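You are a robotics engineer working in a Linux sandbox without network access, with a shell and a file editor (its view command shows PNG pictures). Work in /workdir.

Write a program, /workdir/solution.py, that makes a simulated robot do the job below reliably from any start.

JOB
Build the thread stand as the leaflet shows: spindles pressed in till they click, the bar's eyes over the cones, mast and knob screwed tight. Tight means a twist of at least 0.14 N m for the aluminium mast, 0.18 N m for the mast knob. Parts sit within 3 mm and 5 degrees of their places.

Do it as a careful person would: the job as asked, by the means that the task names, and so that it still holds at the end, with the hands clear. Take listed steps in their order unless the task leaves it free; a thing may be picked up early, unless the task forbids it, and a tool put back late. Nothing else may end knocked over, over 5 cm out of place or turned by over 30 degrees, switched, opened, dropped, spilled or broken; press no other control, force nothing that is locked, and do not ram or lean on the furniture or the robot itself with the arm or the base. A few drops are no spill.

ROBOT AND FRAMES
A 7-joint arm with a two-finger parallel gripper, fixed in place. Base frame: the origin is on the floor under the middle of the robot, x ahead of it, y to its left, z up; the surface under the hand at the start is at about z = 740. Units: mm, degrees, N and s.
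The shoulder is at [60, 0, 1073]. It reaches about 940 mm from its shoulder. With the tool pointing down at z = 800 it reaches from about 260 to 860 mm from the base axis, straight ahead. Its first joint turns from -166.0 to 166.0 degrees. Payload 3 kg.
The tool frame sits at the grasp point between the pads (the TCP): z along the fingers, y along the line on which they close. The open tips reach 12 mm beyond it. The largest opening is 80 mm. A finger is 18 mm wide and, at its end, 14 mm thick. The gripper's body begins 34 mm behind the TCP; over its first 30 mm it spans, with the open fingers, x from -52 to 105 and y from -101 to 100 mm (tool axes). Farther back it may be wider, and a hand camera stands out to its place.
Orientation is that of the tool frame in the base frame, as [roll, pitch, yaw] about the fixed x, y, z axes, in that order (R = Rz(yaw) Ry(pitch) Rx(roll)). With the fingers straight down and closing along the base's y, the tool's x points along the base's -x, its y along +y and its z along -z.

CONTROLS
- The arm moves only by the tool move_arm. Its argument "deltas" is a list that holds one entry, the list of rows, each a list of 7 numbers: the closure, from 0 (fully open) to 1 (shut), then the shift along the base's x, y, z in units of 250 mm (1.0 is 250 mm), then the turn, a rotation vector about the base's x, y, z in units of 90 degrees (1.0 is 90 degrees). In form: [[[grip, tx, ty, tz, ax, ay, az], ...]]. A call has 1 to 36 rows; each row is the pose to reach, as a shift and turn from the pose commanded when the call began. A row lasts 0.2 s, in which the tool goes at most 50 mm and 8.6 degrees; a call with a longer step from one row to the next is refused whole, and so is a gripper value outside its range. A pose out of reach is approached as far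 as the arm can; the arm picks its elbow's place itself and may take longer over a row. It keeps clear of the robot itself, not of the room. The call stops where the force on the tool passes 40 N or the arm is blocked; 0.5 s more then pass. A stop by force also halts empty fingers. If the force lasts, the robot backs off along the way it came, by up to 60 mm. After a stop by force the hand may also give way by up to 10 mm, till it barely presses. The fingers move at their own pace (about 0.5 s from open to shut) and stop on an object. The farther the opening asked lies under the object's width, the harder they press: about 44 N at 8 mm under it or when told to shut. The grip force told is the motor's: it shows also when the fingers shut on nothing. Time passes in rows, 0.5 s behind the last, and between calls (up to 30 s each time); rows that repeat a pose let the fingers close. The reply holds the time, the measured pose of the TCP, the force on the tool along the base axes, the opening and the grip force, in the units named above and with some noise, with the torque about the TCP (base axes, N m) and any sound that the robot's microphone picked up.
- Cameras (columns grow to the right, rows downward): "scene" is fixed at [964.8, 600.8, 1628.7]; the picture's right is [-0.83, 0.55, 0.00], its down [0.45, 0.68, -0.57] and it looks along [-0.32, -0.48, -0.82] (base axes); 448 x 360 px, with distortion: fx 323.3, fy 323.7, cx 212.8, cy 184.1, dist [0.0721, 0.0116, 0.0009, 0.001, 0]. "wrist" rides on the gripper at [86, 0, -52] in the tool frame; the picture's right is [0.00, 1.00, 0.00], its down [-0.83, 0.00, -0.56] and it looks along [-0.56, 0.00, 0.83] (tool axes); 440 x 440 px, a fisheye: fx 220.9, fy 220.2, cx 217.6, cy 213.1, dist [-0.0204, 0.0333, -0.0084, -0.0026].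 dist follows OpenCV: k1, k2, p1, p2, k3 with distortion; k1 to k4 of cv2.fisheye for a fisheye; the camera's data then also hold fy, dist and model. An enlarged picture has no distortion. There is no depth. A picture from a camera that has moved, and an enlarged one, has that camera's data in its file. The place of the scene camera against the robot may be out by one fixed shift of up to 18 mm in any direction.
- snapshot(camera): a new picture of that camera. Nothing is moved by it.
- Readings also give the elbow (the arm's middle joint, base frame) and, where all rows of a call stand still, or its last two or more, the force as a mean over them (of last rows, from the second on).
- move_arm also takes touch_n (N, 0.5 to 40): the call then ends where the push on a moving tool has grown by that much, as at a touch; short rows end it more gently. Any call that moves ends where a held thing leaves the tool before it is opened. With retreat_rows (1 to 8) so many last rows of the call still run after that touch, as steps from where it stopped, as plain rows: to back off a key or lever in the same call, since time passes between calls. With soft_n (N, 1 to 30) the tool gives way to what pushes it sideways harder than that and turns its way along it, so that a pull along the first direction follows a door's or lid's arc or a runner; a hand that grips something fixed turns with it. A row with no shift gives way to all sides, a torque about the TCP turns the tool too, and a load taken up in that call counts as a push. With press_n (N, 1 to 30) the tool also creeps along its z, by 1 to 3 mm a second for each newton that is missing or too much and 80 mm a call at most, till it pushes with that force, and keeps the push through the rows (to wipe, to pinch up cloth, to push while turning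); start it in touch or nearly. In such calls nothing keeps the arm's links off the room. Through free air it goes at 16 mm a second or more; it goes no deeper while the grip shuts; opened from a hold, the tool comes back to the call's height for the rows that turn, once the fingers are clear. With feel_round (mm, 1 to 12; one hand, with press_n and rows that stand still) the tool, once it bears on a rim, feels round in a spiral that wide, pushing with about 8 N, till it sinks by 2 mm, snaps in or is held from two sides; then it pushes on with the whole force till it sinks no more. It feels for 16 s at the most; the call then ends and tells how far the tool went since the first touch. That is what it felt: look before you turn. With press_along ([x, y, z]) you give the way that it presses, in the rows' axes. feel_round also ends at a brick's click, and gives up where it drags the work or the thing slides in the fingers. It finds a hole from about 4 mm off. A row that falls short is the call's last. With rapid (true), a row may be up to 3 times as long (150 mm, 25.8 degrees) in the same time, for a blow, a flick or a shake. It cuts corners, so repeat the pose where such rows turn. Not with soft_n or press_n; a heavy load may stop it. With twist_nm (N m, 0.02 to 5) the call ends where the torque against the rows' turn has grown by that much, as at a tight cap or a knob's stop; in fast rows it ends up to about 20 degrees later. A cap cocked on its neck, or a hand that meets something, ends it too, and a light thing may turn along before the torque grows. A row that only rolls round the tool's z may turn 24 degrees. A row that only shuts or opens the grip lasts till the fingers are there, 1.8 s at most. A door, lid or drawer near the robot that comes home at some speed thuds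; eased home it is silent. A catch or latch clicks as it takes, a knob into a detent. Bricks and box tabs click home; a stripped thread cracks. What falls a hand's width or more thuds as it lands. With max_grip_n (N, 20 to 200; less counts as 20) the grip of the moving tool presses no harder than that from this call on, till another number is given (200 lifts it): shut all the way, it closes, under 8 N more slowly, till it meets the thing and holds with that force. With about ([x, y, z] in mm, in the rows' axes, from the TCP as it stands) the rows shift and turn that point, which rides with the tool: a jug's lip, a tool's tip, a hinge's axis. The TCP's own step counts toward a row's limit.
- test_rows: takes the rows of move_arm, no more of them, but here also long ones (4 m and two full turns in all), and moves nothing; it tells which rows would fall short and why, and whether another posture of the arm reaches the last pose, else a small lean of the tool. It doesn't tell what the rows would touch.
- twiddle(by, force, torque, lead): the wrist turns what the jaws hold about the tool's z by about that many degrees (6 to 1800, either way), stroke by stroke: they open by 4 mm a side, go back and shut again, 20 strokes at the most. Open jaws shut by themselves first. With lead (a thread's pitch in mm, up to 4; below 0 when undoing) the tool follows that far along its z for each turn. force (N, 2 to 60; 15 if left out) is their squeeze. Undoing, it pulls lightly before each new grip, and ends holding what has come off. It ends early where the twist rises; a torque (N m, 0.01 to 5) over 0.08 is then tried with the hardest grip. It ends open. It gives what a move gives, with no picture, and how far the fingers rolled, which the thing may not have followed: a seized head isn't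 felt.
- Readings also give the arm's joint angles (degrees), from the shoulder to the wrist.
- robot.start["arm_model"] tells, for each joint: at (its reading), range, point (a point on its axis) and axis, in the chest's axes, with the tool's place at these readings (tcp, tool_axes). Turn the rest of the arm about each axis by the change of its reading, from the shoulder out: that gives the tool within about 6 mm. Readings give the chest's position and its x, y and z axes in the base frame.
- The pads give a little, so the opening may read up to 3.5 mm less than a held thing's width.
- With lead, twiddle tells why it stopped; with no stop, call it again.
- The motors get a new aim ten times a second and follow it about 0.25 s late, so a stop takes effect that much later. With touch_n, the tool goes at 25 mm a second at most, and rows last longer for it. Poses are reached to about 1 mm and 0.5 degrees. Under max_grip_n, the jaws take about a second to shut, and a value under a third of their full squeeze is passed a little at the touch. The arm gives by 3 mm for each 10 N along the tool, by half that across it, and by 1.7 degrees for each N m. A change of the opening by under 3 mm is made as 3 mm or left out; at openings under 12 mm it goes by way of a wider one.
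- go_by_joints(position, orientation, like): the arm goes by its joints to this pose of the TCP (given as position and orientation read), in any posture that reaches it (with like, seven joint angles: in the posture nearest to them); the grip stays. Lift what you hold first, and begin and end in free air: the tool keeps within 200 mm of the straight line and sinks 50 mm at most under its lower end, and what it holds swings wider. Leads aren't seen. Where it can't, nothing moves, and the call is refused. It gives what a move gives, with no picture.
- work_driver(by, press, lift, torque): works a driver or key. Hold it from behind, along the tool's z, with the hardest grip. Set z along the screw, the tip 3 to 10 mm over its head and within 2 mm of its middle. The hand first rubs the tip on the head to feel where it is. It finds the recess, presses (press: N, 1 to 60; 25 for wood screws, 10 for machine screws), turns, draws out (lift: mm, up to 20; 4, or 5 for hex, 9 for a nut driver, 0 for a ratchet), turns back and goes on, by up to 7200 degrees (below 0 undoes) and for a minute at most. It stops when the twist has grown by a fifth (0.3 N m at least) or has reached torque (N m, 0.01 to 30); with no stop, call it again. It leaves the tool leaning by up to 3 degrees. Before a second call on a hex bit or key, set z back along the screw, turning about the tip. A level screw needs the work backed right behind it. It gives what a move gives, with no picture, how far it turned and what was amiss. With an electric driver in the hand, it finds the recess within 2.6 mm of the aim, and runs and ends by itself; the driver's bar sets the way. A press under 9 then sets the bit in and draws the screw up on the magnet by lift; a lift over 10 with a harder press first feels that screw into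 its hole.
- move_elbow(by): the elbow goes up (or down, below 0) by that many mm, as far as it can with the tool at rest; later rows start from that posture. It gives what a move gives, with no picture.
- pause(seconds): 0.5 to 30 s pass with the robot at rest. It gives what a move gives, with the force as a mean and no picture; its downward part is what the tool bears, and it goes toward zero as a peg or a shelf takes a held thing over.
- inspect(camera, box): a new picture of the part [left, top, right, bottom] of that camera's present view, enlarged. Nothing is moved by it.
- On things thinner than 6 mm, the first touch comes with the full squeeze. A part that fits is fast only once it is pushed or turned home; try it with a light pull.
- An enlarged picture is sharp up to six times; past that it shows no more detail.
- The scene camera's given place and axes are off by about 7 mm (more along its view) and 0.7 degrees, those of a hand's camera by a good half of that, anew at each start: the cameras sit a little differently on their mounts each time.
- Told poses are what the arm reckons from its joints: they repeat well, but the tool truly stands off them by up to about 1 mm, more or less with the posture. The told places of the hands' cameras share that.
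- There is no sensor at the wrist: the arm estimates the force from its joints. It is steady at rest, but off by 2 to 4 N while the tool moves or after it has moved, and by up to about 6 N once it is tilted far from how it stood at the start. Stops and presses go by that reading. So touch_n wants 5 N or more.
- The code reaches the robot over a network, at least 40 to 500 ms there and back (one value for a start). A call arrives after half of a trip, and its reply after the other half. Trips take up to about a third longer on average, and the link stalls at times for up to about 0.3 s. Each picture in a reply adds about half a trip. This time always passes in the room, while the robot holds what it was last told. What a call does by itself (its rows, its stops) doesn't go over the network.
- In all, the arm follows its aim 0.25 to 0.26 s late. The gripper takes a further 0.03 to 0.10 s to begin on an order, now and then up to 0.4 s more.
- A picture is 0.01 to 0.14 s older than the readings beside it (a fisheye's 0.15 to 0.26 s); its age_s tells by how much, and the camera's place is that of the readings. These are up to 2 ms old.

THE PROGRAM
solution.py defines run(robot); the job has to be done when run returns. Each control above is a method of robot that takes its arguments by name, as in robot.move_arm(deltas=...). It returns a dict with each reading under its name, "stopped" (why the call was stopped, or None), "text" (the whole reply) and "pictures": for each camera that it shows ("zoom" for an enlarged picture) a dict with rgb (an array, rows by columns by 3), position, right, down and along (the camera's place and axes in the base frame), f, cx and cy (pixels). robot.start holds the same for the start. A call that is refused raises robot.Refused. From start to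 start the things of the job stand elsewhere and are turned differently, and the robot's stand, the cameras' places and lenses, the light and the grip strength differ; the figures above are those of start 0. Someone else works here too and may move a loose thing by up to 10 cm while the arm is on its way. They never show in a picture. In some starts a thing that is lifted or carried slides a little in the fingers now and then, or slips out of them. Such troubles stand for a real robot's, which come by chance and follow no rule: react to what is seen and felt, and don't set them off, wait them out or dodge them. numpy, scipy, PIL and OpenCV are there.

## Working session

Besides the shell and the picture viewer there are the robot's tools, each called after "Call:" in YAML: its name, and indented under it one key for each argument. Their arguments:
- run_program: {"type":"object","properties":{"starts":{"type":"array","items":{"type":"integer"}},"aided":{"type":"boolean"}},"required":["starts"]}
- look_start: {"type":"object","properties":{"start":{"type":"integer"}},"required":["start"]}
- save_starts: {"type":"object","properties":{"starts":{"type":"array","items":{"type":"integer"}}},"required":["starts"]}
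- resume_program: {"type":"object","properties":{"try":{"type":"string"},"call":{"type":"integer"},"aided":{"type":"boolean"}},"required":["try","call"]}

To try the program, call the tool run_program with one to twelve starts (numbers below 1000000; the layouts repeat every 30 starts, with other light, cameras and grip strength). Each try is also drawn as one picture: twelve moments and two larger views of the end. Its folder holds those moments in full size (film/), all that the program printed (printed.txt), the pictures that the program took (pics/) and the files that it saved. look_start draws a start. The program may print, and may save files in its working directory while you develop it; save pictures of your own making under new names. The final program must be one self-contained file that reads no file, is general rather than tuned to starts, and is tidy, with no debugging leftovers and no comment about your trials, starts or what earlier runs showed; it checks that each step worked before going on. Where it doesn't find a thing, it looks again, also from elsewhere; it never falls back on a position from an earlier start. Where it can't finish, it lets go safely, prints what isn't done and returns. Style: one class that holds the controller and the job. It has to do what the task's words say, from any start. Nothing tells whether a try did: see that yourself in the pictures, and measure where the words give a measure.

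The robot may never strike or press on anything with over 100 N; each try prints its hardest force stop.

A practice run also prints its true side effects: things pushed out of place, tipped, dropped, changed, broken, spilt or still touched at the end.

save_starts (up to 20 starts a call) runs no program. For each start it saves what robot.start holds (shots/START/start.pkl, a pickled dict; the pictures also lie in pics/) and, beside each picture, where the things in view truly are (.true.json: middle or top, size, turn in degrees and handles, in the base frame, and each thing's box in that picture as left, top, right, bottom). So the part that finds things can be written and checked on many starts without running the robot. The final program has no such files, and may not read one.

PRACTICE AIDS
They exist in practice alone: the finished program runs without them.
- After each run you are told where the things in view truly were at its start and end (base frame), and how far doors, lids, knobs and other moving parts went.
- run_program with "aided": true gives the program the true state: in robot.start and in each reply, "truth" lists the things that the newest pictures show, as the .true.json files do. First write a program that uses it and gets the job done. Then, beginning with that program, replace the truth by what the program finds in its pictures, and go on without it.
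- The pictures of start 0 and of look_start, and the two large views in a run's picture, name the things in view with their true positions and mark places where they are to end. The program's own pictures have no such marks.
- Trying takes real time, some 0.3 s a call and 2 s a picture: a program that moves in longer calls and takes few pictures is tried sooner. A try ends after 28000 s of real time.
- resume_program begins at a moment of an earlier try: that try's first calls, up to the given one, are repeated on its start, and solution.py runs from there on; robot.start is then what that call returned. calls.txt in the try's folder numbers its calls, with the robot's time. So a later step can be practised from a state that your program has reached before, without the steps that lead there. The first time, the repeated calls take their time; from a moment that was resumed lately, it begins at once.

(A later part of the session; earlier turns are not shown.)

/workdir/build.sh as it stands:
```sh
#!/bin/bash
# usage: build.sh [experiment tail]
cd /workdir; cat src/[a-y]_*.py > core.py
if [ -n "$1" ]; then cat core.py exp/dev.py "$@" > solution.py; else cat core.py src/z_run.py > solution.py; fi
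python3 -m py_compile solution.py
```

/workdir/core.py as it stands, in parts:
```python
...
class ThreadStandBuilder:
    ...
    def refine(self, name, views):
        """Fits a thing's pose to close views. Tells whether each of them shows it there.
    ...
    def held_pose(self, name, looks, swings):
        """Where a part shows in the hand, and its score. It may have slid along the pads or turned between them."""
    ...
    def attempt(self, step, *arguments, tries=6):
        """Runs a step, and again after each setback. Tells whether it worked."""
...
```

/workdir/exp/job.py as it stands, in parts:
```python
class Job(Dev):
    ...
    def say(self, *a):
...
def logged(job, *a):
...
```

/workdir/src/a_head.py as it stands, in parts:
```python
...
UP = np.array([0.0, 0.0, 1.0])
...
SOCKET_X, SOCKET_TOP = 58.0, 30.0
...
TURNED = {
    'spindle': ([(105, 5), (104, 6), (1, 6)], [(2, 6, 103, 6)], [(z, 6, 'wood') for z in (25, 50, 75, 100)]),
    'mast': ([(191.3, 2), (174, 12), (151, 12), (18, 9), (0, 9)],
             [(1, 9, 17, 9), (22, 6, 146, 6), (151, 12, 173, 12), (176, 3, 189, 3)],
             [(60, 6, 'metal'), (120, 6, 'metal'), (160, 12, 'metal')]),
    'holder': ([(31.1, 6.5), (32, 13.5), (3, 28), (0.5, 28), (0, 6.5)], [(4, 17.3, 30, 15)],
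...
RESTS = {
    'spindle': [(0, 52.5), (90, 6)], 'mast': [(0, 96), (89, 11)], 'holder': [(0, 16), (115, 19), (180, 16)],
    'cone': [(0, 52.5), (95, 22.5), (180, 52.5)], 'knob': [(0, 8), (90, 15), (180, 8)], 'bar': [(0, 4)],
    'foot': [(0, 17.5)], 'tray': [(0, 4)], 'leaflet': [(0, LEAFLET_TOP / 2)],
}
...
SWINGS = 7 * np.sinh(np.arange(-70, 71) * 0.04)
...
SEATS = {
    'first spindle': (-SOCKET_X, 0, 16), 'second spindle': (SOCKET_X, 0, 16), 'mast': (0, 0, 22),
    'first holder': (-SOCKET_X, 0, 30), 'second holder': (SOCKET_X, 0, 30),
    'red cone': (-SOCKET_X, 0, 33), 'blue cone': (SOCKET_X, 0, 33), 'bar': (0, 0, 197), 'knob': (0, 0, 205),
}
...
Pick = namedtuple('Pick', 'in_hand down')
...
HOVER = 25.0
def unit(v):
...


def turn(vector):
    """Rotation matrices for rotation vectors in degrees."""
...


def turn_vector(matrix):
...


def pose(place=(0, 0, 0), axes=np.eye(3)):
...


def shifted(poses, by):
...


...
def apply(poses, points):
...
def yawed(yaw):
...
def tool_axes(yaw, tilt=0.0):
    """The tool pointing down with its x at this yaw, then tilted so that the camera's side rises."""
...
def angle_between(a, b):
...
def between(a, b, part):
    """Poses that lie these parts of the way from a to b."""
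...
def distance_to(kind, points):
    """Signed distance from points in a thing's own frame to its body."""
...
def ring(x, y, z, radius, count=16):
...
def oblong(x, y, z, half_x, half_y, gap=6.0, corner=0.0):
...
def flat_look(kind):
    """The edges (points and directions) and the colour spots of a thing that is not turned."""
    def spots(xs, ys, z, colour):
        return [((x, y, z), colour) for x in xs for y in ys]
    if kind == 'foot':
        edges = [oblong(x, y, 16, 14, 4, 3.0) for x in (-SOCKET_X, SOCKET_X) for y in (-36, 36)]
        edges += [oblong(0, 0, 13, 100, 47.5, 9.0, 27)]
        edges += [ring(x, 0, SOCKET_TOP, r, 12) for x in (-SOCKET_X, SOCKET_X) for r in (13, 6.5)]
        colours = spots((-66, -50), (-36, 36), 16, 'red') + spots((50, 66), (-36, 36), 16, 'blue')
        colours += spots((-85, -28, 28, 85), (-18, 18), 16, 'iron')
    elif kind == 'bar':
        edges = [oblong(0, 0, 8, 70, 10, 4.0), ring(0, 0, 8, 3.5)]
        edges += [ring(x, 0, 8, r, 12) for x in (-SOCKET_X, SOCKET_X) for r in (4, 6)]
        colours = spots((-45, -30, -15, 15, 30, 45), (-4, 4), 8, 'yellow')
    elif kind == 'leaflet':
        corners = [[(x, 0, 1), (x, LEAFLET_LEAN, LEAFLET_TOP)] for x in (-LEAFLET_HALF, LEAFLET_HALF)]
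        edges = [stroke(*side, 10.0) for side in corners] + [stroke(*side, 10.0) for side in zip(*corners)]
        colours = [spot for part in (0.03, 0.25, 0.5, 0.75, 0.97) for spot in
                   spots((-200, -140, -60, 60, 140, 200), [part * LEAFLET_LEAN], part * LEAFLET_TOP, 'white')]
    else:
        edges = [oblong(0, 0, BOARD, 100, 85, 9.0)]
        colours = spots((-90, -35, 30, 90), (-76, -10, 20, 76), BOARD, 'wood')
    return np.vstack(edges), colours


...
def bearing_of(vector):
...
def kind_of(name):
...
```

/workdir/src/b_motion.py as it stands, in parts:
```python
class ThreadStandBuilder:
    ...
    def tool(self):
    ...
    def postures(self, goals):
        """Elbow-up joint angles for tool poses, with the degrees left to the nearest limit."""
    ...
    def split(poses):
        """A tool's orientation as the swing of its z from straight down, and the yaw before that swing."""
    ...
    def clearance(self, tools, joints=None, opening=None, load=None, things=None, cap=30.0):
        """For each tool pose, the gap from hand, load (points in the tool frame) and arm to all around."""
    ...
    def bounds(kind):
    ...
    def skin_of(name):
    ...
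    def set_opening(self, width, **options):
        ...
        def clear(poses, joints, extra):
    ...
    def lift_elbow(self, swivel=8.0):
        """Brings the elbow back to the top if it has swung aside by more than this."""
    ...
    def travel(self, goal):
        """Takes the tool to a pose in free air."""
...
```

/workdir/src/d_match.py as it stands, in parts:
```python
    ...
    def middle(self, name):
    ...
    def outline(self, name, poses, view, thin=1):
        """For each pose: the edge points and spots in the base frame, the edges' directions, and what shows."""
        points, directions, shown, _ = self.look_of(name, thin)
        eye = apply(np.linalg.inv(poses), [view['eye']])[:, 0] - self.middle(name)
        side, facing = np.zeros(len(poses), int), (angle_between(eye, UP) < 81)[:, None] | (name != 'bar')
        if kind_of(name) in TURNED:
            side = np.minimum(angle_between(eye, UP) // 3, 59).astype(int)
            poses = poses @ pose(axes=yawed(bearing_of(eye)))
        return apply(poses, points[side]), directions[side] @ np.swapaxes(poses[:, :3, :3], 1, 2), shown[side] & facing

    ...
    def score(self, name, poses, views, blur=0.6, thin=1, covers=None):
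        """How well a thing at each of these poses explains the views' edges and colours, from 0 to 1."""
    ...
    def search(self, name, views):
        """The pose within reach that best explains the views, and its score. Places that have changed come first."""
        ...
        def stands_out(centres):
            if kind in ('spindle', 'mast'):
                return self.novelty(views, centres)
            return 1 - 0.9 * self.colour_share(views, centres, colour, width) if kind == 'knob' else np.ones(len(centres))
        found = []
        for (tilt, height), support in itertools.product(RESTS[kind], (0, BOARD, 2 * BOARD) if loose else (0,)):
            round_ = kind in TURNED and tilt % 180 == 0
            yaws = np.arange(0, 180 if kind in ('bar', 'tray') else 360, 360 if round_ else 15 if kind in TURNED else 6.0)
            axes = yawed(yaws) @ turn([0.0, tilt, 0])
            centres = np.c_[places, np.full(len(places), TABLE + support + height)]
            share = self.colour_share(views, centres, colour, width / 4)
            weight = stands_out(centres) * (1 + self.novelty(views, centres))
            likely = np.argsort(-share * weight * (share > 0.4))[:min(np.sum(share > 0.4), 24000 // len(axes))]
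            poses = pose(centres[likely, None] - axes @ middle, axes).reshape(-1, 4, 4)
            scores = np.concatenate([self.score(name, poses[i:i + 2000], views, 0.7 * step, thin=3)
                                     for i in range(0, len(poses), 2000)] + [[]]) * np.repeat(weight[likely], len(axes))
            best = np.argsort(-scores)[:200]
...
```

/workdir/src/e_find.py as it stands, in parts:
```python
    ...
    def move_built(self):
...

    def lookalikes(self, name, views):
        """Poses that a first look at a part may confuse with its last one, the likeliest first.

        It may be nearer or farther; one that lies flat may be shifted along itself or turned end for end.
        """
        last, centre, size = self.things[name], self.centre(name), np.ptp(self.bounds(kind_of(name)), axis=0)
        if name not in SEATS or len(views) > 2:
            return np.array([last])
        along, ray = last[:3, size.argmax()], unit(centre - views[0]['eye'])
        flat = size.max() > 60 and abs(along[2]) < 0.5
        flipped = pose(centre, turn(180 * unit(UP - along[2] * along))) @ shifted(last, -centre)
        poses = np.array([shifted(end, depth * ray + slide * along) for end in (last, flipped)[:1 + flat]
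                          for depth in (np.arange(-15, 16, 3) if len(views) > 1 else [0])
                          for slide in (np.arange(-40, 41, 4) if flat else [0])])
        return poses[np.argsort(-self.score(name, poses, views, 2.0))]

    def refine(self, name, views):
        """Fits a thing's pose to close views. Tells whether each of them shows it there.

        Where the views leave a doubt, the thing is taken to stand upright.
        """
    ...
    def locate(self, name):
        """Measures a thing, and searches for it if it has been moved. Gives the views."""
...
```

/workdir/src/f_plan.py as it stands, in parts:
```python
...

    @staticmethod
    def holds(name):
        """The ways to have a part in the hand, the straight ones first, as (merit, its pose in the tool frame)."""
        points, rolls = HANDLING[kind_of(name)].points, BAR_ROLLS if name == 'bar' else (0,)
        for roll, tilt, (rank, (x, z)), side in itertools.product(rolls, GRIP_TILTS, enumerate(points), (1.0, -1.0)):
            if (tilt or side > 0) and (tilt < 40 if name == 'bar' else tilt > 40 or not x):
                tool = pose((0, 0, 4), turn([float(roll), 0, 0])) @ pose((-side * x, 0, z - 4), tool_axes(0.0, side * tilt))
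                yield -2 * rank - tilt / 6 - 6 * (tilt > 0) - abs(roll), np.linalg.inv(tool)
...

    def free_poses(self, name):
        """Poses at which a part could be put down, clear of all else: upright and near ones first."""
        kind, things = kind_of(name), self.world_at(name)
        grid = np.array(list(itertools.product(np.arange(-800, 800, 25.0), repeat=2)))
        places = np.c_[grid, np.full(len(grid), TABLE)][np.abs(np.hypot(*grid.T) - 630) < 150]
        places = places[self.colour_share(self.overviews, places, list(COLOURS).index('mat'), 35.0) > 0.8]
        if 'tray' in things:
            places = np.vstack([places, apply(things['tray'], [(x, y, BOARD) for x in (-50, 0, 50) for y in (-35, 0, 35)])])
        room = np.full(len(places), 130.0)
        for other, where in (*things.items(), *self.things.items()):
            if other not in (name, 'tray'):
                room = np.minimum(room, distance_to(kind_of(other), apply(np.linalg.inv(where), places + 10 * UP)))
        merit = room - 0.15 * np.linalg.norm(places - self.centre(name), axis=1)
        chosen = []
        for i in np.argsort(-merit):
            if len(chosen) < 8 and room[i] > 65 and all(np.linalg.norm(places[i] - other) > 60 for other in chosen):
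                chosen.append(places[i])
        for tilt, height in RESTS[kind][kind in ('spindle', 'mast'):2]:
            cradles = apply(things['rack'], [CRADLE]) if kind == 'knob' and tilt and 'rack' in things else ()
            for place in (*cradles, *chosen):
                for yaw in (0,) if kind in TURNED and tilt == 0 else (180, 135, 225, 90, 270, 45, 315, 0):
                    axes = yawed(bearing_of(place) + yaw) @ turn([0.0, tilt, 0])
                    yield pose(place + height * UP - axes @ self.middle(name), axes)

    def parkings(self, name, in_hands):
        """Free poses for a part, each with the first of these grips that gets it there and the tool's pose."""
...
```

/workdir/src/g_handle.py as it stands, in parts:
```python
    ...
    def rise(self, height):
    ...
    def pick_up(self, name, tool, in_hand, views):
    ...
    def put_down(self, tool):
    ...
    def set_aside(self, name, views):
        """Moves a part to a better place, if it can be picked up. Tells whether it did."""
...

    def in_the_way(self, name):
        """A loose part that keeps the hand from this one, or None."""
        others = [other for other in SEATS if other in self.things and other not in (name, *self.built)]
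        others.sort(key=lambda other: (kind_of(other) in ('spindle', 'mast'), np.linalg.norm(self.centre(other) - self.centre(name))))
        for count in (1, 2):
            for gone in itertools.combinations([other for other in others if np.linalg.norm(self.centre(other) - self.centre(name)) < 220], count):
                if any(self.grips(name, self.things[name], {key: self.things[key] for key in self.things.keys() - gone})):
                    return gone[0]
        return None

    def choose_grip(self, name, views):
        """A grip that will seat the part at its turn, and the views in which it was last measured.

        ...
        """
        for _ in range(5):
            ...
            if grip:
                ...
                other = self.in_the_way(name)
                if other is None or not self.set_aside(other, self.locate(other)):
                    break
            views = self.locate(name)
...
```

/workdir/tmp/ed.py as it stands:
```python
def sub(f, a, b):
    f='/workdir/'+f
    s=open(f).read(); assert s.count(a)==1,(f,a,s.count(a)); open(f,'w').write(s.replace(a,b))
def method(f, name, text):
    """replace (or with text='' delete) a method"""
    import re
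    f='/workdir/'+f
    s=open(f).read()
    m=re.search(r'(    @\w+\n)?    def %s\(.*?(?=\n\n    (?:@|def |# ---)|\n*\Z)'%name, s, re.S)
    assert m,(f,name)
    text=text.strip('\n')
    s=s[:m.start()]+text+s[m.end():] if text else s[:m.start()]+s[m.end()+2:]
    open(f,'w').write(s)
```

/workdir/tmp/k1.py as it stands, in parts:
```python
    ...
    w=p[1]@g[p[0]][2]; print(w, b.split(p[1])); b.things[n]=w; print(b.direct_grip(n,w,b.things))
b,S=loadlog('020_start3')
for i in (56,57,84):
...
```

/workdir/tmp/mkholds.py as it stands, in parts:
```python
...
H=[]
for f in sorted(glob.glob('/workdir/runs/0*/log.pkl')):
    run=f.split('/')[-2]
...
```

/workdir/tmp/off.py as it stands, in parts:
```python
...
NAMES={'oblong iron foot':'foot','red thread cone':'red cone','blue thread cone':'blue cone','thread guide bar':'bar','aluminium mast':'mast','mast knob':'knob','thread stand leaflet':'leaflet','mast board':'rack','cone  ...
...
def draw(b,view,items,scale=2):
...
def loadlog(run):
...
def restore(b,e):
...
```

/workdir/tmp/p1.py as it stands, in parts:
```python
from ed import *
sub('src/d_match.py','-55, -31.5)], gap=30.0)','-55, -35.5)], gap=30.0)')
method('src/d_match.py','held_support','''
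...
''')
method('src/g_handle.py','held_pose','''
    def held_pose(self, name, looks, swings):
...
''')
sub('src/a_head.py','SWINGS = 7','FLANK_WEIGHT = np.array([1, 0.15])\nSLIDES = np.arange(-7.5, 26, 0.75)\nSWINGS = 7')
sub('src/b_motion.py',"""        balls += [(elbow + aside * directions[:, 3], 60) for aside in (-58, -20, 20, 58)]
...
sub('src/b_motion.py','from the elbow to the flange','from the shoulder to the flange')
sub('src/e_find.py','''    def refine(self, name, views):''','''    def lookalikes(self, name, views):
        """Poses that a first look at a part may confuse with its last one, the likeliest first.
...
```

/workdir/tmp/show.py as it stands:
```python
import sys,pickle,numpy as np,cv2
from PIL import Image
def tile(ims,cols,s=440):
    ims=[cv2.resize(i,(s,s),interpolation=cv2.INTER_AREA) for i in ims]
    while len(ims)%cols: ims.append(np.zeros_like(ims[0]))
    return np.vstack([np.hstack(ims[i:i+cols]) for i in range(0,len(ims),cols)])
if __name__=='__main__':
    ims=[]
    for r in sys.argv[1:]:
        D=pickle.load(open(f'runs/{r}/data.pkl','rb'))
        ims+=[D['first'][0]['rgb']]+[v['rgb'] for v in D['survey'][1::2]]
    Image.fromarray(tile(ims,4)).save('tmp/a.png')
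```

```bash
cd /workdir/tmp && cat > h5.py <<'E'
from off import *
b,S=loadlog(sys.argv[1]); e=S[int(sys.argv[2])]; restore(b,e); b.picked=Pick(*e['picked']); name=e['name']; views=e['views']
k=2 if np.ptp(b.bounds(kind_of(name)),axis=0).max()>60 else 1
looks=[views[i::k] for i in range(k)]; views=views[-k:]
ims=[]
for sw in ([0.0],SWINGS):
    w,s=b.held_pose(name,looks,sw); a=w@np.linalg.inv(b.picked.in_hand); print(len(sw),s,a[:3,3],turn_vector(a[:3,:3]))
    ims+=[draw(b,v,[(name,b.tool@w)],2) for v in views]
ims+=[draw(b,v,[(name,b.tool@b.picked.in_hand)],2) for v in views]
Image.fromarray(tile(ims[0::k]+(ims[1::k] if k>1 else []),3,600)).save('/workdir/tmp/a.png')
E
python3 h5.py 020_start6 63
```

```text
1 0.07540307005816271 [3.05 0.16 7.16] [ 0.   -0.05 -0.  ]
141 0.1746240602740579 [ 0.38 -0.05  0.71] [ 0.01 -1.09  0.01]
```

View /workdir/tmp/a.png

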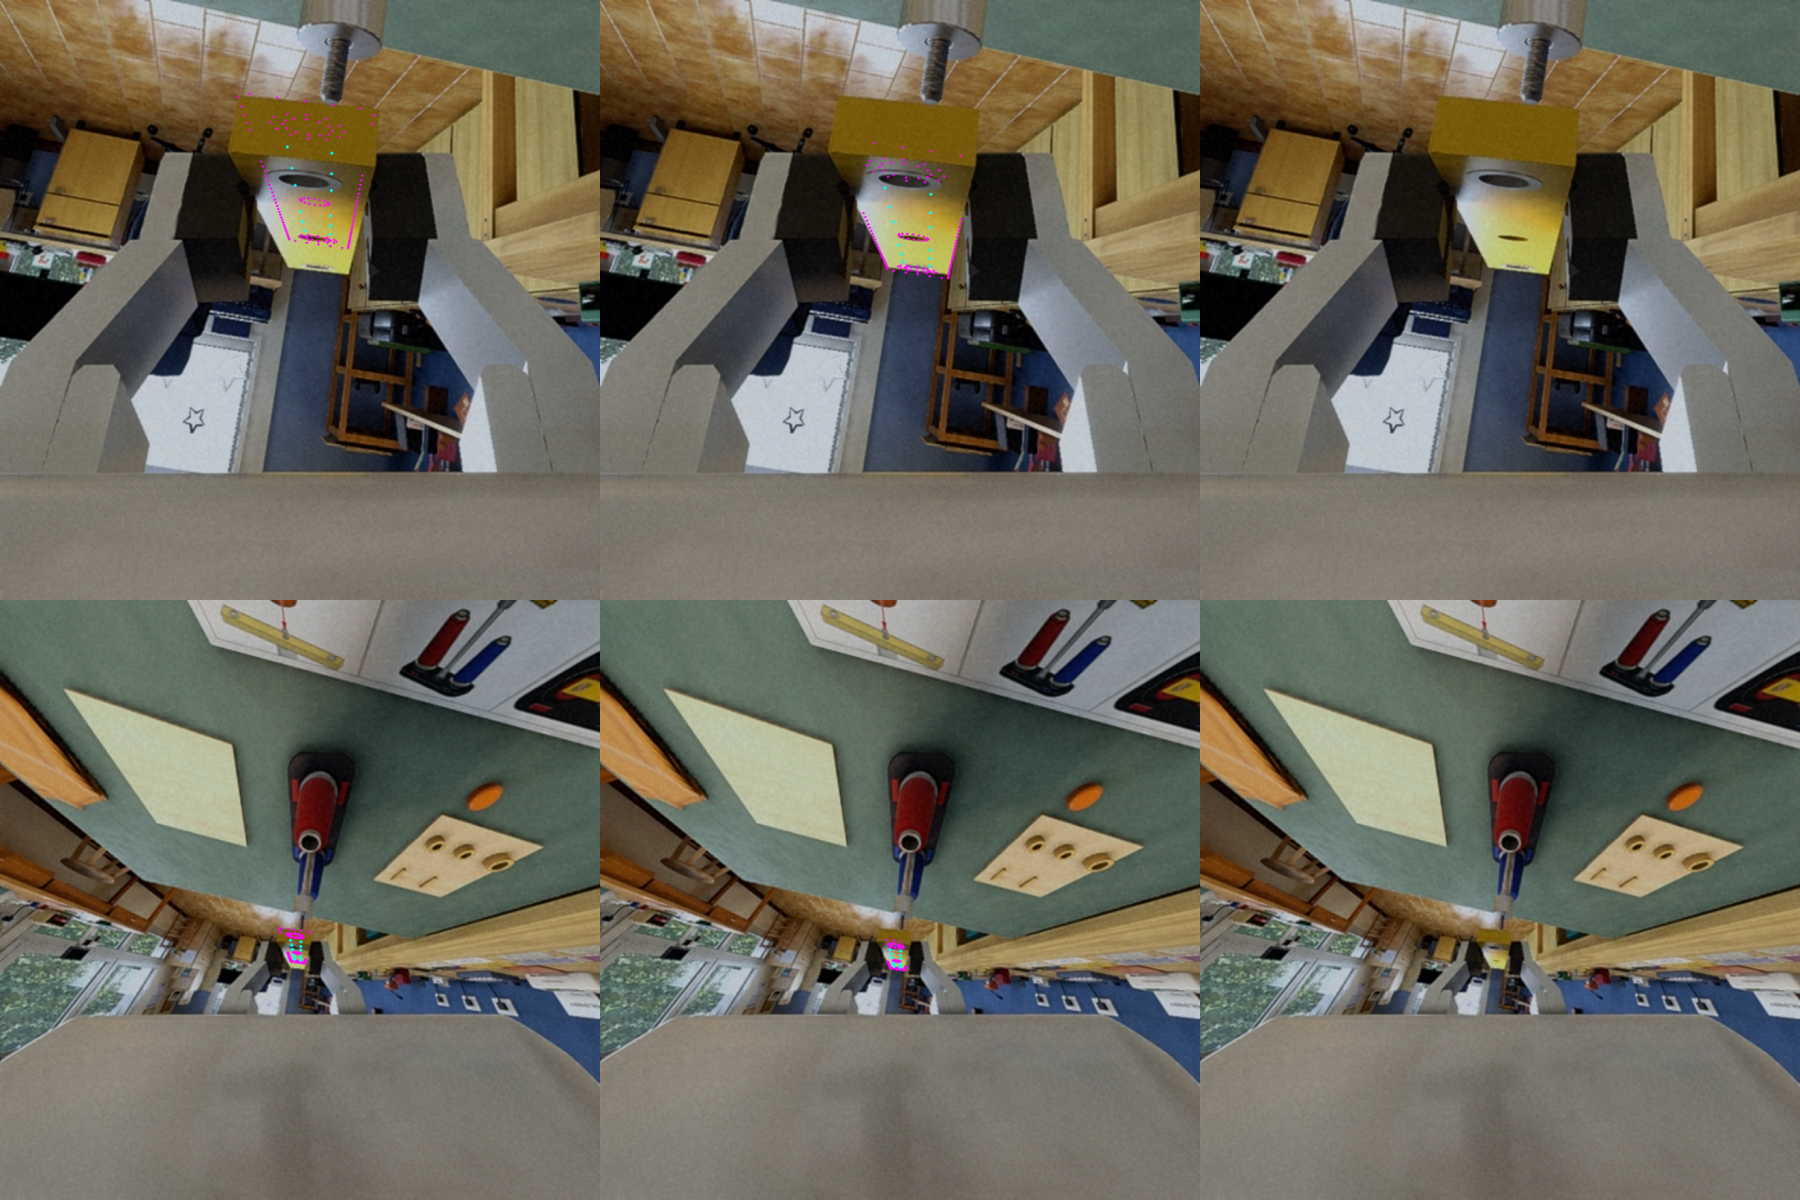

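```bash
cd /workdir/tmp && cat > p2.py <<'E'
from ed import *
sub('src/a_head.py',"""        edges = [oblong(0, 0, 8, 70, 10, 4.0), ring(0, 0, 8, 3.5)]
        edges += [ring(x, 0, 8, r, 12) for x in (-SOCKET_X, SOCKET_X) for r in (4, 6)]
        colours = spots((-45, -30, -15, 15, 30, 45), (-4, 4), 8, 'yellow')
""","""        holes = [(0, 3.5)] + [(x, r) for x in (-SOCKET_X, SOCKET_X) for r in (4, 6)]
        edges = [oblong(0, 0, z, 70, 10, 4.0) for z in (0, 8)] + [ring(x, 0, z, r, 12) for z in (0, 8) for x, r in holes]
        colours = [spot for ys, z in (((-4, 4), 0), ((-4, 4), 8), ((-10, 10), 4))
                   for spot in spots((-45, -30, -15, 15, 30, 45), ys, z, 'yellow')]
""")
sub('src/d_match.py',"""        side, facing = np.zeros(len(poses), int), (angle_between(eye, UP) < 81)[:, None] | (name != 'bar')
        if kind_of(name) in TURNED:
""","""        side, facing = np.zeros(len(poses), int), True
        if name == 'bar':
            half = np.ptp(self.bounds(name), axis=0) / 2
            facing = (np.trunc(1.001 * (points - self.middle(name)) / half) * eye[:, None] > half).any(axis=-1)
        elif kind_of(name) in TURNED:
""")
sub('src/d_match.py',"axes = yawed(yaws) @ turn([0.0, tilt, 0])","axes = yawed(yaws) @ turn([tilt, 0.0, 0])")
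sub('src/a_head.py',"'bar': [(0, 4)],","'bar': [(0, 4), (90, 10)],")
sub('src/f_plan.py',"""        for tilt, height in RESTS[kind][kind in ('spindle', 'mast'):2]:""","""        for tilt, height in RESTS[kind][kind in ('spindle', 'mast'):1 + (kind in TURNED)]:""")
E
python3 p2.py; cd ..; ./build.sh; cd tmp; cat > b1.py <<'E'
from off import *
for f in sorted(glob.glob('/workdir/runs/0*/log.pkl')):
    run=f.split('/')[-2]
    if run<'015': continue
    b,S=loadlog(run); n='bar'
    for i,e in enumerate(S):
        ts=[t for t in e['truth'] if NAMES.get(t['name'])=='bar']
        if not ts: continue
        t=ts[0]; c=np.array(t['centre'])
        def rep(w): return f"err {(apply(w,[b.middle(n)])[0]-c).round(1)} yaw {(bearing_of(w[:3,0])-t['yaw']+90)%180-90:.1f} tilt {angle_between(w[:3,2],UP):.0f}"
        if e['what']=='survey' and e['held']!='bar' and 'bar' not in e['built'] and (i==0 or run=='020_start3'):
            restore(b,e); b.things.pop('bar',None); w,s=b.search('bar',e['views']); print(run,i,'search %.2f'%s,rep(w),flush=True)
        elif e['name']!='bar': continue
        elif e['what']=='refine' and len(e['views'])==2:
            restore(b,e); old=b.things[n]; b.things[n]=S[i-1]['things'][n]; ok=b.refine(n,e['views']); w=b.things[n]
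            print(run,i,'refine',ok,[round(float(b.score(n,w[None],[v])[0]),2) for v in e['views']],rep(w),'| old',rep(old),flush=True)
        elif e['what']=='hold':
            restore(b,e); b.picked=Pick(*(e.get('picked') or (e['before'],np.array([0,0,1.]))))
            for sw in ([0.],SWINGS):
                w,s=b.held_pose(n,[[v] for v in e['views']],sw); print(run,i,'hold %.2f'%s,rep(b.tool@w))
        for v in e['views']: v['maps'].clear()
E
time python3 b1.py
```

```text
015_start0 0 search 0.50 err [ 0.  -2.5  1.1] yaw -0.2 tilt 9
015_start0 48 refine True [0.52, 0.69] err [ 0.6 -0.1 -0.2] yaw 0.5 tilt 0 | old err [ 0.6 -0.1 -0.2] yaw 0.5 tilt 0
015_start0 51 hold 0.42 err [ 0.  -0.7 -0.1] yaw -0.1 tilt 0
015_start0 51 hold 0.42 err [ 0.  -0.7 -0.1] yaw -0.1 tilt 0
015_start0 53 refine True [0.63, 0.78] err [ 0.5 -0.3 -0.2] yaw -0.1 tilt 0 | old err [ 0.5 -0.3 -0.2] yaw -0.1 tilt 0
015_start1 0 search 0.52 err [-1.1 -0.9 -4.4] yaw -0.4 tilt 11
015_start1 49 refine True [0.74, 0.69] err [ 0.1  0.4 -0.3] yaw -0.4 tilt 0 | old err [ 0.1  0.4 -0.3] yaw -0.3 tilt 0
015_start1 52 hold 0.43 err [ 0.8 -0.1 -0.3] yaw -0.3 tilt 0
015_start1 52 hold 0.43 err [ 0.8 -0.1 -0.3] yaw -0.3 tilt 0
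015_start1 54 refine True [0.64, 0.76] err [0.6 0.4 0.1] yaw 0.2 tilt 0 | old err [0.6 0.4 0.1] yaw 0.2 tilt 0
015_start2 0 search 0.49 err [-2.4  0.4  1.3] yaw 0.2 tilt 4
015_start2 12 refine True [0.54, 0.54] err [-0.4  0.3 -0.5] yaw 0.4 tilt 0 | old err [-0.4  0.3 -0.4] yaw 0.4 tilt 0
015_start2 14 hold 0.46 err [ 0.4 -0.5  0.1] yaw 0.1 tilt 0
015_start2 14 hold 0.46 err [ 0.4 -0.5  0.1] yaw 0.1 tilt 0
015_start2 26 refine True [0.74, 0.62] err [ 0.1 -0.3  0. ] yaw -0.1 tilt 0 | old err [ 0.1 -0.3  0. ] yaw -0.0 tilt 0
015_start2 28 hold 0.53 err [-0.3 -0.5  0.2] yaw 0.1 tilt 0
015_start2 28 hold 0.53 err [-0.3 -0.5  0.2] yaw 0.1 tilt 0
015_start2 34 refine True [0.74, 0.62] err [ 0.1 -0.3 -0.2] yaw -0.4 tilt 0 | old err [ 0.1 -0.3 -0.2] yaw -0.4 tilt 0
015_start2 41 refine True [0.75, 0.54] err [-0.5  0.  -0. ] yaw -0.4 tilt 0 | old err [-0.5 -0.  -0. ] yaw -0.4 tilt 0
015_start2 43 hold 0.52 err [0.4 0.  0.3] yaw 0.1 tilt 0
015_start2 43 hold 0.52 err [0.4 0.  0.3] yaw 0.1 tilt 0
015_start5 0 search 0.55 err [-0.8 -2.7  2.4] yaw -3.1 tilt 68
015_start5 51 refine True [0.6, 0.79] err [-0.7 -0.4 -0.2] yaw -0.1 tilt 0 | old err [-0.7 -0.5 -0.1] yaw -0.0 tilt 0
015_start5 54 hold 0.43 err [0.  0.5 0. ] yaw 0.5 tilt 0
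015_start5 54 hold 0.43 err [0.  0.5 0. ] yaw 0.5 tilt 0
015_start5 56 refine True [0.72, 0.75] err [-0.1  0.2  0.4] yaw 0.4 tilt 0 | old err [-0.2  0.2  0.4] yaw 0.4 tilt 0
016_start12 0 search 0.60 err [-0.5 -1.8 -1.5] yaw -0.4 tilt 3
016_start12 50 refine True [0.68, 0.59] err [ 0.5 -0.3 -0.8] yaw -0.3 tilt 0 | old err [ 0.4 -0.3 -0.8] yaw -0.3 tilt 0
016_start12 53 hold 0.54 err [ 0.9 -0.3 -0. ] yaw -0.2 tilt 0
016_start12 53 hold 0.54 err [ 0.9 -0.3 -0. ] yaw -0.2 tilt 0
016_start12 55 refine True [0.82, 0.82] err [ 0.4 -0.8 -0.5] yaw 0.2 tilt 0 | old err [ 0.4 -0.8 -0.5] yaw 0.2 tilt 0
016_start19 0 search 0.48 err [-3.6  2.8 -5.7] yaw 0.0 tilt 2
016_start19 54 refine True [0.52, 0.71] err [-0.3 -0.4 -0.5] yaw -0.1 tilt 0 | old err [-0.3 -0.6 -0.3] yaw -0.1 tilt 0
016_start19 57 hold 0.42 err [0.4 0.1 0.3] yaw 0.1 tilt 0
016_start19 57 hold 0.42 err [0.4 0.1 0.3] yaw 0.1 tilt 0
016_start19 59 refine True [0.61, 0.74] err [ 0.  -0.6 -0.2] yaw 0.4 tilt 0 | old err [ 0.1 -0.6 -0.2] yaw 0.4 tilt 0
016_start6 0 search 0.51 err [-0.6  4.3 -7. ] yaw 1.0 tilt 17
016_start6 15 refine True [0.7, 0.58] err [-0.  -0.9  0. ] yaw 0.2 tilt 0 | old err [ 0.  -0.8 -0.2] yaw 0.2 tilt 0
020_start2 0 search 0.63 err [-10.6  -4.4 -10.2] yaw -3.4 tilt 66
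020_start2 48 refine True [0.55, 0.52] err [-0.2  0.4 -0.2] yaw 0.5 tilt 0 | old err [-0.2  0.3 -0.2] yaw 0.5 tilt 0
020_start2 51 hold 0.47 err [ 0.5 -0.2  0. ] yaw -0.3 tilt 0
020_start2 51 hold 0.47 err [ 0.5 -0.2  0. ] yaw -0.3 tilt 0
020_start2 53 refine True [0.74, 0.64] err [-0.4 -0.6  0.4] yaw -0.3 tilt 0 | old err [-0.4 -0.6  0.4] yaw -0.3 tilt 0
020_start2 62 refine True [0.47, 0.64] err [-0.2  0.1  0.1] yaw -0.4 tilt 0 | old err [-0.2  0.1  0.1] yaw -0.3 tilt 0
020_start3 0 search 0.51 err [ 2.9  1.9 -1.8] yaw -0.6 tilt 6
020_start3 54 refine True [0.69, 0.59] err [ 0.  -0.2 -0.5] yaw 0.4 tilt 0 | old err [ 0.  -0.3 -0.4] yaw 0.5 tilt 0
020_start3 59 hold 0.62 err [ 0.2 -0.   0.4] yaw 0.6 tilt 0
020_start3 59 hold 0.62 err [ 0.2 -0.   0.4] yaw 0.6 tilt 0
020_start3 63 hold 0.63 err [ 0.7 -0.2  0.3] yaw -0.0 tilt 0
020_start3 63 hold 0.63 err [ 0.7 -0.2  0.3] yaw -0.0 tilt 0
020_start3 67 hold 0.61 err [ 0.6 -0.2  0.3] yaw -0.4 tilt 0
020_start3 67 hold 0.61 err [ 0.6 -0.2  0.3] yaw -0.4 tilt 0
020_start3 71 hold 0.64 err [-0.2 -0.5 -0. ] yaw 0.1 tilt 0
020_start3 71 hold 0.63 err [-0.2 -0.5  0. ] yaw 0.1 tilt 0
020_start3 75 hold 0.62 err [-0.4  0.7 -0.1] yaw -0.1 tilt 0
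020_start3 75 hold 0.62 err [-0.4  0.7 -0.1] yaw -0.1 tilt 0
020_start3 79 hold 0.64 err [ 0.1 -0.9  0.2] yaw -0.0 tilt 0
020_start3 79 hold 0.64 err [ 0.1 -0.9  0.2] yaw -0.0 tilt 0
020_start3 83 hold 0.62 err [-0.1  0.2  0.5] yaw 0.1 tilt 0
020_start3 83 hold 0.62 err [-0.1  0.2  0.5] yaw 0.1 tilt 0
020_start3 85 hold 0.56 err [-0.3 -0.4  0.4] yaw -0.3 tilt 0
020_start3 85 hold 0.56 err [-0.3 -0.4  0.4] yaw -0.3 tilt 0
020_start3 86 hold 0.59 err [-0.2 -0.6 -0.1] yaw -0.3 tilt 0
020_start3 86 hold 0.59 err [-0.2 -0.6 -0.1] yaw -0.3 tilt 0
020_start3 89 search 0.58 err [ 4.6  6.5 -0.4] yaw -0.2 tilt 96
020_start3 93 search 0.46 err [ 293.2 -588.     2.4] yaw 76.6 tilt 96
020_start3 97 search 0.50 err [ 287.5 -577.    11. ] yaw 73.7 tilt 97
020_start3 101 search 0.29 err [ 396.9 -380.1   -1.4] yaw -24.6 tilt 69
020_start3 105 search 0.64 err [-12.6 -15.9  -0.6] yaw 0.2 tilt 95
020_start3 109 search 0.62 err [-11.1 -14.3  -0.5] yaw -0.4 tilt 91
020_start4 0 search 0.44 err [ 2.8  6.5 -9.5] yaw 0.4 tilt 4
020_start4 55 refine True [0.5, 0.54] err [-1.6  0.9  0.1] yaw 0.2 tilt 0 | old err [-1.6  1.   0.1] yaw 0.2 tilt 0
020_start4 58 hold 0.45 err [-0.7  1.3  0.3] yaw -0.2 tilt 1
020_start4 58 hold 0.45 err [-0.7  1.3  0.3] yaw -0.2 tilt 1
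020_start4 60 refine True [0.78, 0.6] err [-1.1  1.5  0.7] yaw 0.2 tilt 0 | old err [-1.1  1.5  0.7] yaw 0.1 tilt 0
020_start6 0 search 0.52 err [-0.8  4.4 -6.7] yaw 0.2 tilt 14
020_start6 58 refine True [0.74, 0.62] err [ 0.1 -0.7 -0.9] yaw 0.2 tilt 0 | old err [ 0.1 -0.7 -0.9] yaw 0.2 tilt 0
020_start6 60 refine True [0.61, 0.71] err [-0.4 -0.8 -0.4] yaw 0.4 tilt 0 | old err [-0.4 -0.8 -0.4] yaw 0.4 tilt 0
020_start6 63 hold 0.32 err [ 1.4 -0.3 -0.6] yaw -0.6 tilt 0
020_start6 63 hold 0.32 err [ 1.4 -0.3 -0.6] yaw -0.6 tilt 0
020_start6 65 refine True [0.73, 0.74] err [ 0.1 -0.1 -0.3] yaw 0.2 tilt 0 | old err [ 0.1 -0.1 -0.3] yaw 0.2 tilt 0
020_start6 74 refine True [0.71, 0.68] err [-0.  -0.1 -0.1] yaw 0.3 tilt 0 | old err [-0.1 -0.1 -0.1] yaw 0.3 tilt 0
021_start10 0 search 0.48 err [ 0.6  6.4 -5.4] yaw 0.2 tilt 6
021_start11 0 search 0.60 err [ 3.2  0.1 -6.7] yaw -1.0 tilt 12
021_start11 83 refine True [0.75, 0.78] err [ 0.2  0.3 -0.3] yaw -0.4 tilt 0 | old err [ 0.2  0.3 -0.4] yaw -0.3 tilt 0
021_start11 87 refine True [0.84, 0.83] err [ 0.6  0.2 -0. ] yaw 0.1 tilt 0 | old err [ 0.6  0.2 -0.1] yaw 0.1 tilt 0
021_start11 90 hold 0.51 err [-0.   0.3 -1. ] yaw 0.4 tilt 0
021_start11 90 hold 0.51 err [-0.   0.3 -1. ] yaw 0.4 tilt 0
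021_start11 92 refine True [0.78, 0.83] err [ 0.6 -0.  -0.4] yaw -0.2 tilt 0 | old err [ 0.6 -0.  -0.3] yaw -0.2 tilt 0
021_start11 105 refine True [0.74, 0.73] err [-0.1 -0.5 -0. ] yaw 0.5 tilt 0 | old err [-0.1 -0.5  0. ] yaw 0.4 tilt 0
real	5m2.513s
user	4m39.895s
sys	0m2.670s
```

```bash
cd /workdir/tmp && cat > p3.py <<'E'
from ed import *
method('src/e_find.py','lookalikes','''
    def lookalikes(self, name, views):
        """Poses that the first looks at a part may confuse with its last one, the likeliest first.

        It may be nearer or farther. A long one that lies may be shifted along itself, and be turned over.
        """
        last, centre, size = self.things[name], self.centre(name), np.ptp(self.bounds(kind_of(name)), axis=0)
        if name not in SEATS or len(views) > 2:
            return np.array([last])
        along, ray = last[:3, size.argmax()], unit(centre - views[0]['eye'])
        up, turns, slides = unit(UP - along[2] * along), [np.eye(3)], [0]
        if size.max() > 60 and abs(along[2]) < 0.5:
            slides = np.arange(-40, 41, 4)
            level = np.c_[along, np.cross(up, along), up] @ last[:3, :3].T
            turns += [level, turn(90 * along) @ level] if name == 'bar' else [turn(180 * up)]
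        depths = np.arange(-15, 16, 3) if len(views) > 1 else [0]
        poses = np.array([pose(centre + depth * ray + slide * along, turned) @ shifted(last, -centre)
                          for turned, depth, slide in itertools.product(turns, depths, slides)])
        return poses[np.argsort(-self.score(name, poses, views, 2.0))]
''')
sub('src/f_plan.py','''    def free_poses(self, name):''','''    @staticmethod
    def room_at(places, things):
        """The distance from places to the nearest of these (name, pose) things, up to 130 mm."""
        gaps = [distance_to(kind_of(name), apply(np.linalg.inv(where), places)) for name, where in things]
        return np.min(gaps, axis=0, initial=130.0)

    def free_poses(self, name):''')
sub('src/f_plan.py','''        room = np.full(len(places), 130.0)
        for other, where in (*things.items(), *self.things.items()):
            if other not in (name, 'tray'):
                room = np.minimum(room, distance_to(kind_of(other), apply(np.linalg.inv(where), places + 10 * UP)))
''','''        others = [item for item in (*things.items(), *self.things.items()) if item[0] not in (name, 'tray')]
        room = self.room_at(places + 10 * UP, others)
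''')
open('/workdir/src/f_plan.py','a').write('''
    def shoves(self, name):
        """Strokes of the shut fingers that push a part toward more room, the best first, as first and last tool pose."""
        centre, body = self.centre(name), apply(self.things[name], self.skin_of(name))
        others = {other: where for other, where in self.things.items() if other != name}
        tip = body[:, 2].min() + (0.7 if name == 'bar' else 0.3) * np.ptp(body[:, 2])
        axes = tool_axes(*np.array(list(itertools.product(np.arange(0, 360, 15.0), (0.0, 24, 45)))).T)
        tips = pose(-12 * axes[:, :, 2] + 9 * np.abs(axes[:, 2, :1]) * UP, axes)
        on_edge = name == 'bar' and self.things[name][2, 2] < 0.7

        def merit(way):
            ahead = centre + np.outer((45, 90, 180), way)
            room = self.room_at(ahead + 25 * UP, others.items()) - np.maximum(np.abs(np.hypot(*ahead.T[:2]) - 620) - 120, 0)
            return room.mean() + 300 * on_edge * abs(way @ self.things[name][:3, 2])
        for way in sorted(ring(0, 0, 0, 1, 24)[:, :3], key=merit, reverse=True):
            gaps = [self.room_at(body + far * way, others.items()).min() for far in (0, 10, 25, 45)]
            lane = body[np.abs((body - centre) @ np.cross(UP, way)) < 12]
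            touch = np.r_[centre[:2], tip] + way * ((lane - centre) @ way).min()
            ends = np.array([shifted(tips, touch + far * way) for far in (-24, 5 if on_edge else 30)])
            spare = np.full(len(tips), 99.0 if min(gaps) > min(gaps[0], 0) - 2 else -1.0)
            for (tools, things), height in itertools.product(zip(ends, (self.things, others)), (0, 15, 2 * HOVER)):
                good = spare > 0
                if good.any():
                    raised = shifted(tools[good], height * UP)
                    joints, room = self.postures(raised)
                    gap = self.clearance(raised, joints, 0.0, things=things) - (5 if height else 2)
                    spare[good] = np.minimum(spare[good], np.minimum(gap, room - 5))
            if spare.max() > 0:
                yield ends[:, spare.argmax()]
''')
sub('src/g_handle.py','''    def in_the_way(self, name):''','''    def shove(self, name):
        """Pushes a part a little way with the fingertips; a bar on its edge tips over. Tells whether it could."""
        for start, end in self.shoves(name):
            self.set_opening(0)
            self.travel(shifted(start, 2 * HOVER * UP))
            self.lift_elbow()
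            if not self.slide(start, step=5.0, touch_n=8):
                self.slide(end, step=4.0, touch_n=8)
                self.slide(between(self.aim, start, 0.15), step=4.0)
            self.rise(2 * HOVER)
            self.things[name] = shifted(self.things[name], 0.7 * (end - start)[:3, 3])
            return True
        return False

    def in_the_way(self, name):''')
sub('src/g_handle.py','''                if other is None or not self.set_aside(other, self.locate(other)):
                    break''','''                if not (other and self.set_aside(other, self.locate(other)) or self.shove(name)):
                    break''')
E
python3 p3.py; cd ..; cat > exp/x.py <<'E'


class Flipper(Dropper):
    def run(self):
        self.attempt(self.prepare)
        name = 'first spindle'
        views = self.locate(name)
        holds = [h for h in self.holds(name) if 55 < angle_between(h[1][:3, 2], -UP) < 80 and np.linalg.inv(h[1])[0, 3] ** 2 > 50]
        grips = sorted(self.grips(name, self.things[name], self.things, holds), key=lambda g: -g[0])
        where, index, tool = next(self.parkings(name, [g[2] for g in grips]))
        self.pick_up(name, *grips[index][1:], views)
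        self.put_down(tool)
        top = self.things[name][:3, 2].copy()
        self.say('RESULT true top', top)
        look = self.lookalikes
        self.lookalikes = lambda n, v: self.things[n][None]
        self.things[name] = self.things[name] @ pose((0, 0, 105), turn([180.0, 0, 0]))
        ok = self.attempt(self.mount, name, tries=3)
        self.say('RESULT flipped spindle', ok, self.heard)
        self.lookalikes = look
        if ok: self.built.append(name); self.move_built()
        for name in ('second spindle', 'mast'):
            if self.attempt(self.mount, name, tries=5):
                self.built.append(name); self.move_built()
        print('RESULT built', self.built)


def run(robot):
    logged(Flipper(robot, ['second spindle', 'mast']))
E
./build.sh exp/job.py exp/drop.py exp/x.py; cd tmp; cat > s1.py <<'E'
from off import *
for run,i,n in (('020_start3',89,'bar'),('021_start11',30,'second spindle')):
    b,S=loadlog(run); e=S[i]; restore(b,e)
    if n=='bar': b.things.pop('bar',None); b.things[n]=b.search(n,e['views'])[0]
    t=time.time(); print(b.centre(n),b.things[n][:3,:3].T)
    for s,t_ in itertools.islice(b.shoves(n),3): print(s[:3,3],t_[:3,3]-s[:3,3],b.split(s),time.time()-t)
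E
python3 s1.py
```

```text
[450.65 545.49 749.55] [[ 0.62  0.79 -0.  ]
 [ 0.08 -0.06  0.99]
 [ 0.78 -0.62 -0.1 ]]
[406.52 538.54 768.33] [28.01  7.51  0.  ] (array([-24.,   0.,   0.]), np.float64(-90.00000000000001)) 0.15411710739135742
[388.21 494.28 748.06] [[-0.   -0.   -1.  ]
 [ 0.2  -0.98  0.  ]
 [-0.98 -0.2   0.  ]]
[328.7  462.46 760.44] [46.77 27.    0.  ] (array([-31.82,  31.82,   0.  ]), np.float64(-135.0)) 0.08120512962341309
[320.05 480.41 760.44] [52.16 13.98  0.  ] (array([-31.82,  31.82,   0.  ]), np.float64(-135.0)) 0.2624380588531494
[370.27 465.74 760.22] [27.   46.77  0.  ] (array([-23.18,   6.21,   0.  ]), np.float64(-105.00000000000001)) 0.45775556564331055
```

Call:
run_program:
  starts: [39,40]
  aided: true

```text
start 39: the program ran to its end; ended at 596 s after 209 calls; force stops 0; side effects: none; picture: runs/022_start39/film.png
truly, at the start (base frame, mm): oblong iron foot middle [645.0, 47.0, 757.0], turned -57.0 degrees; cone holder middle [688.0, -284.0, 764.0], turned 89.0 degrees; red thread cone middle [495.0, -244.0, 762.0], turned -83.0 degrees; cone holder middle [721.0, -188.0, 764.0], turned -71.0 degrees; blue thread cone middle [596.0, -130.0, 800.0], turned 126.0 degrees; thread guide bar middle [721.0, 300.0, 760.0], turned 90.0 degrees; wooden spindle middle [631.0, 255.0, 800.0], turned 90.0 degrees; wooden spindle middle [631.0, 315.0, 800.0], turned 90.0 degrees; aluminium mast middle [631.0, 387.0, 844.0], turned 90.0 degrees; mast knob middle [541.0, 268.0, 748.0], turned 176.0 degrees; thread stand leaflet middle [407.0, 26.0, 873.0], turned 88.0 degrees
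truly, at the end (base frame, mm): 
RESULT built ['first spindle', 'second spindle', 'mast']

start 40: the program ran to its end; ended at 649 s after 351 calls; force stops 0; side effects: cone mast is still touched; picture: runs/022_start40/film.png
truly, at the start (base frame, mm): oblong iron foot middle [709.0, -14.0, 757.0], turned 15.0 degrees; cone holder middle [523.0, -316.0, 756.0], turned -146.0 degrees; red thread cone middle [688.0, -351.0, 800.0], turned 39.0 degrees; cone holder middle [736.0, -188.0, 760.0], turned 108.0 degrees; blue thread cone middle [520.0, -141.0, 762.0], turned -123.0 degrees; thread guide bar middle [723.0, 199.0, 760.0], turned 96.0 degrees; wooden spindle middle [639.0, 145.0, 800.0], turned 96.0 degrees; wooden spindle middle [632.0, 205.0, 800.0], turned 96.0 degrees; aluminium mast middle [625.0, 276.0, 844.0], turned 96.0 degrees; mast knob middle [528.0, 219.0, 748.0], turned -145.0 degrees; thread stand leaflet middle [367.0, -95.0, 873.0], turned 91.0 degrees; cone board middle [665.0, -310.0, 744.0], turned 90.0 degrees
truly, at the end (base frame, mm): oblong iron foot middle [709.0, -14.0, 757.0], turned 15.0 degrees; cone holder middle [523.0, -316.0, 756.0], turned -146.0 degrees; red thread cone middle [688.0, -351.0, 800.0], turned 39.0 degrees; cone holder middle [736.0, -188.0, 760.0], turned 108.0 degrees; thread guide bar middle [723.0, 199.0, 760.0], turned 96.0 degrees; wooden spindle middle [653.0, -29.0, 809.0], turned 150.0 degrees; wooden spindle middle [765.0, 2.0, 809.0], turned 132.0 degrees; aluminium mast middle [695.0, -41.0, 933.0], turned -139.0 degrees; mast knob middle [528.0, 219.0, 748.0], turned -145.0 degrees; mast board middle [676.0, 219.0, 754.0], turned 96.0 degrees; thread stand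 leaflet middle [367.0, -95.0, 873.0], turned 91.0 degrees; cone board middle [665.0, -310.0, 744.0], turned 90.0 degrees
the mast does not keep still in the hand. | the mast does not go into its place. | RESULT built ['first spindle', 'second spindle']
```

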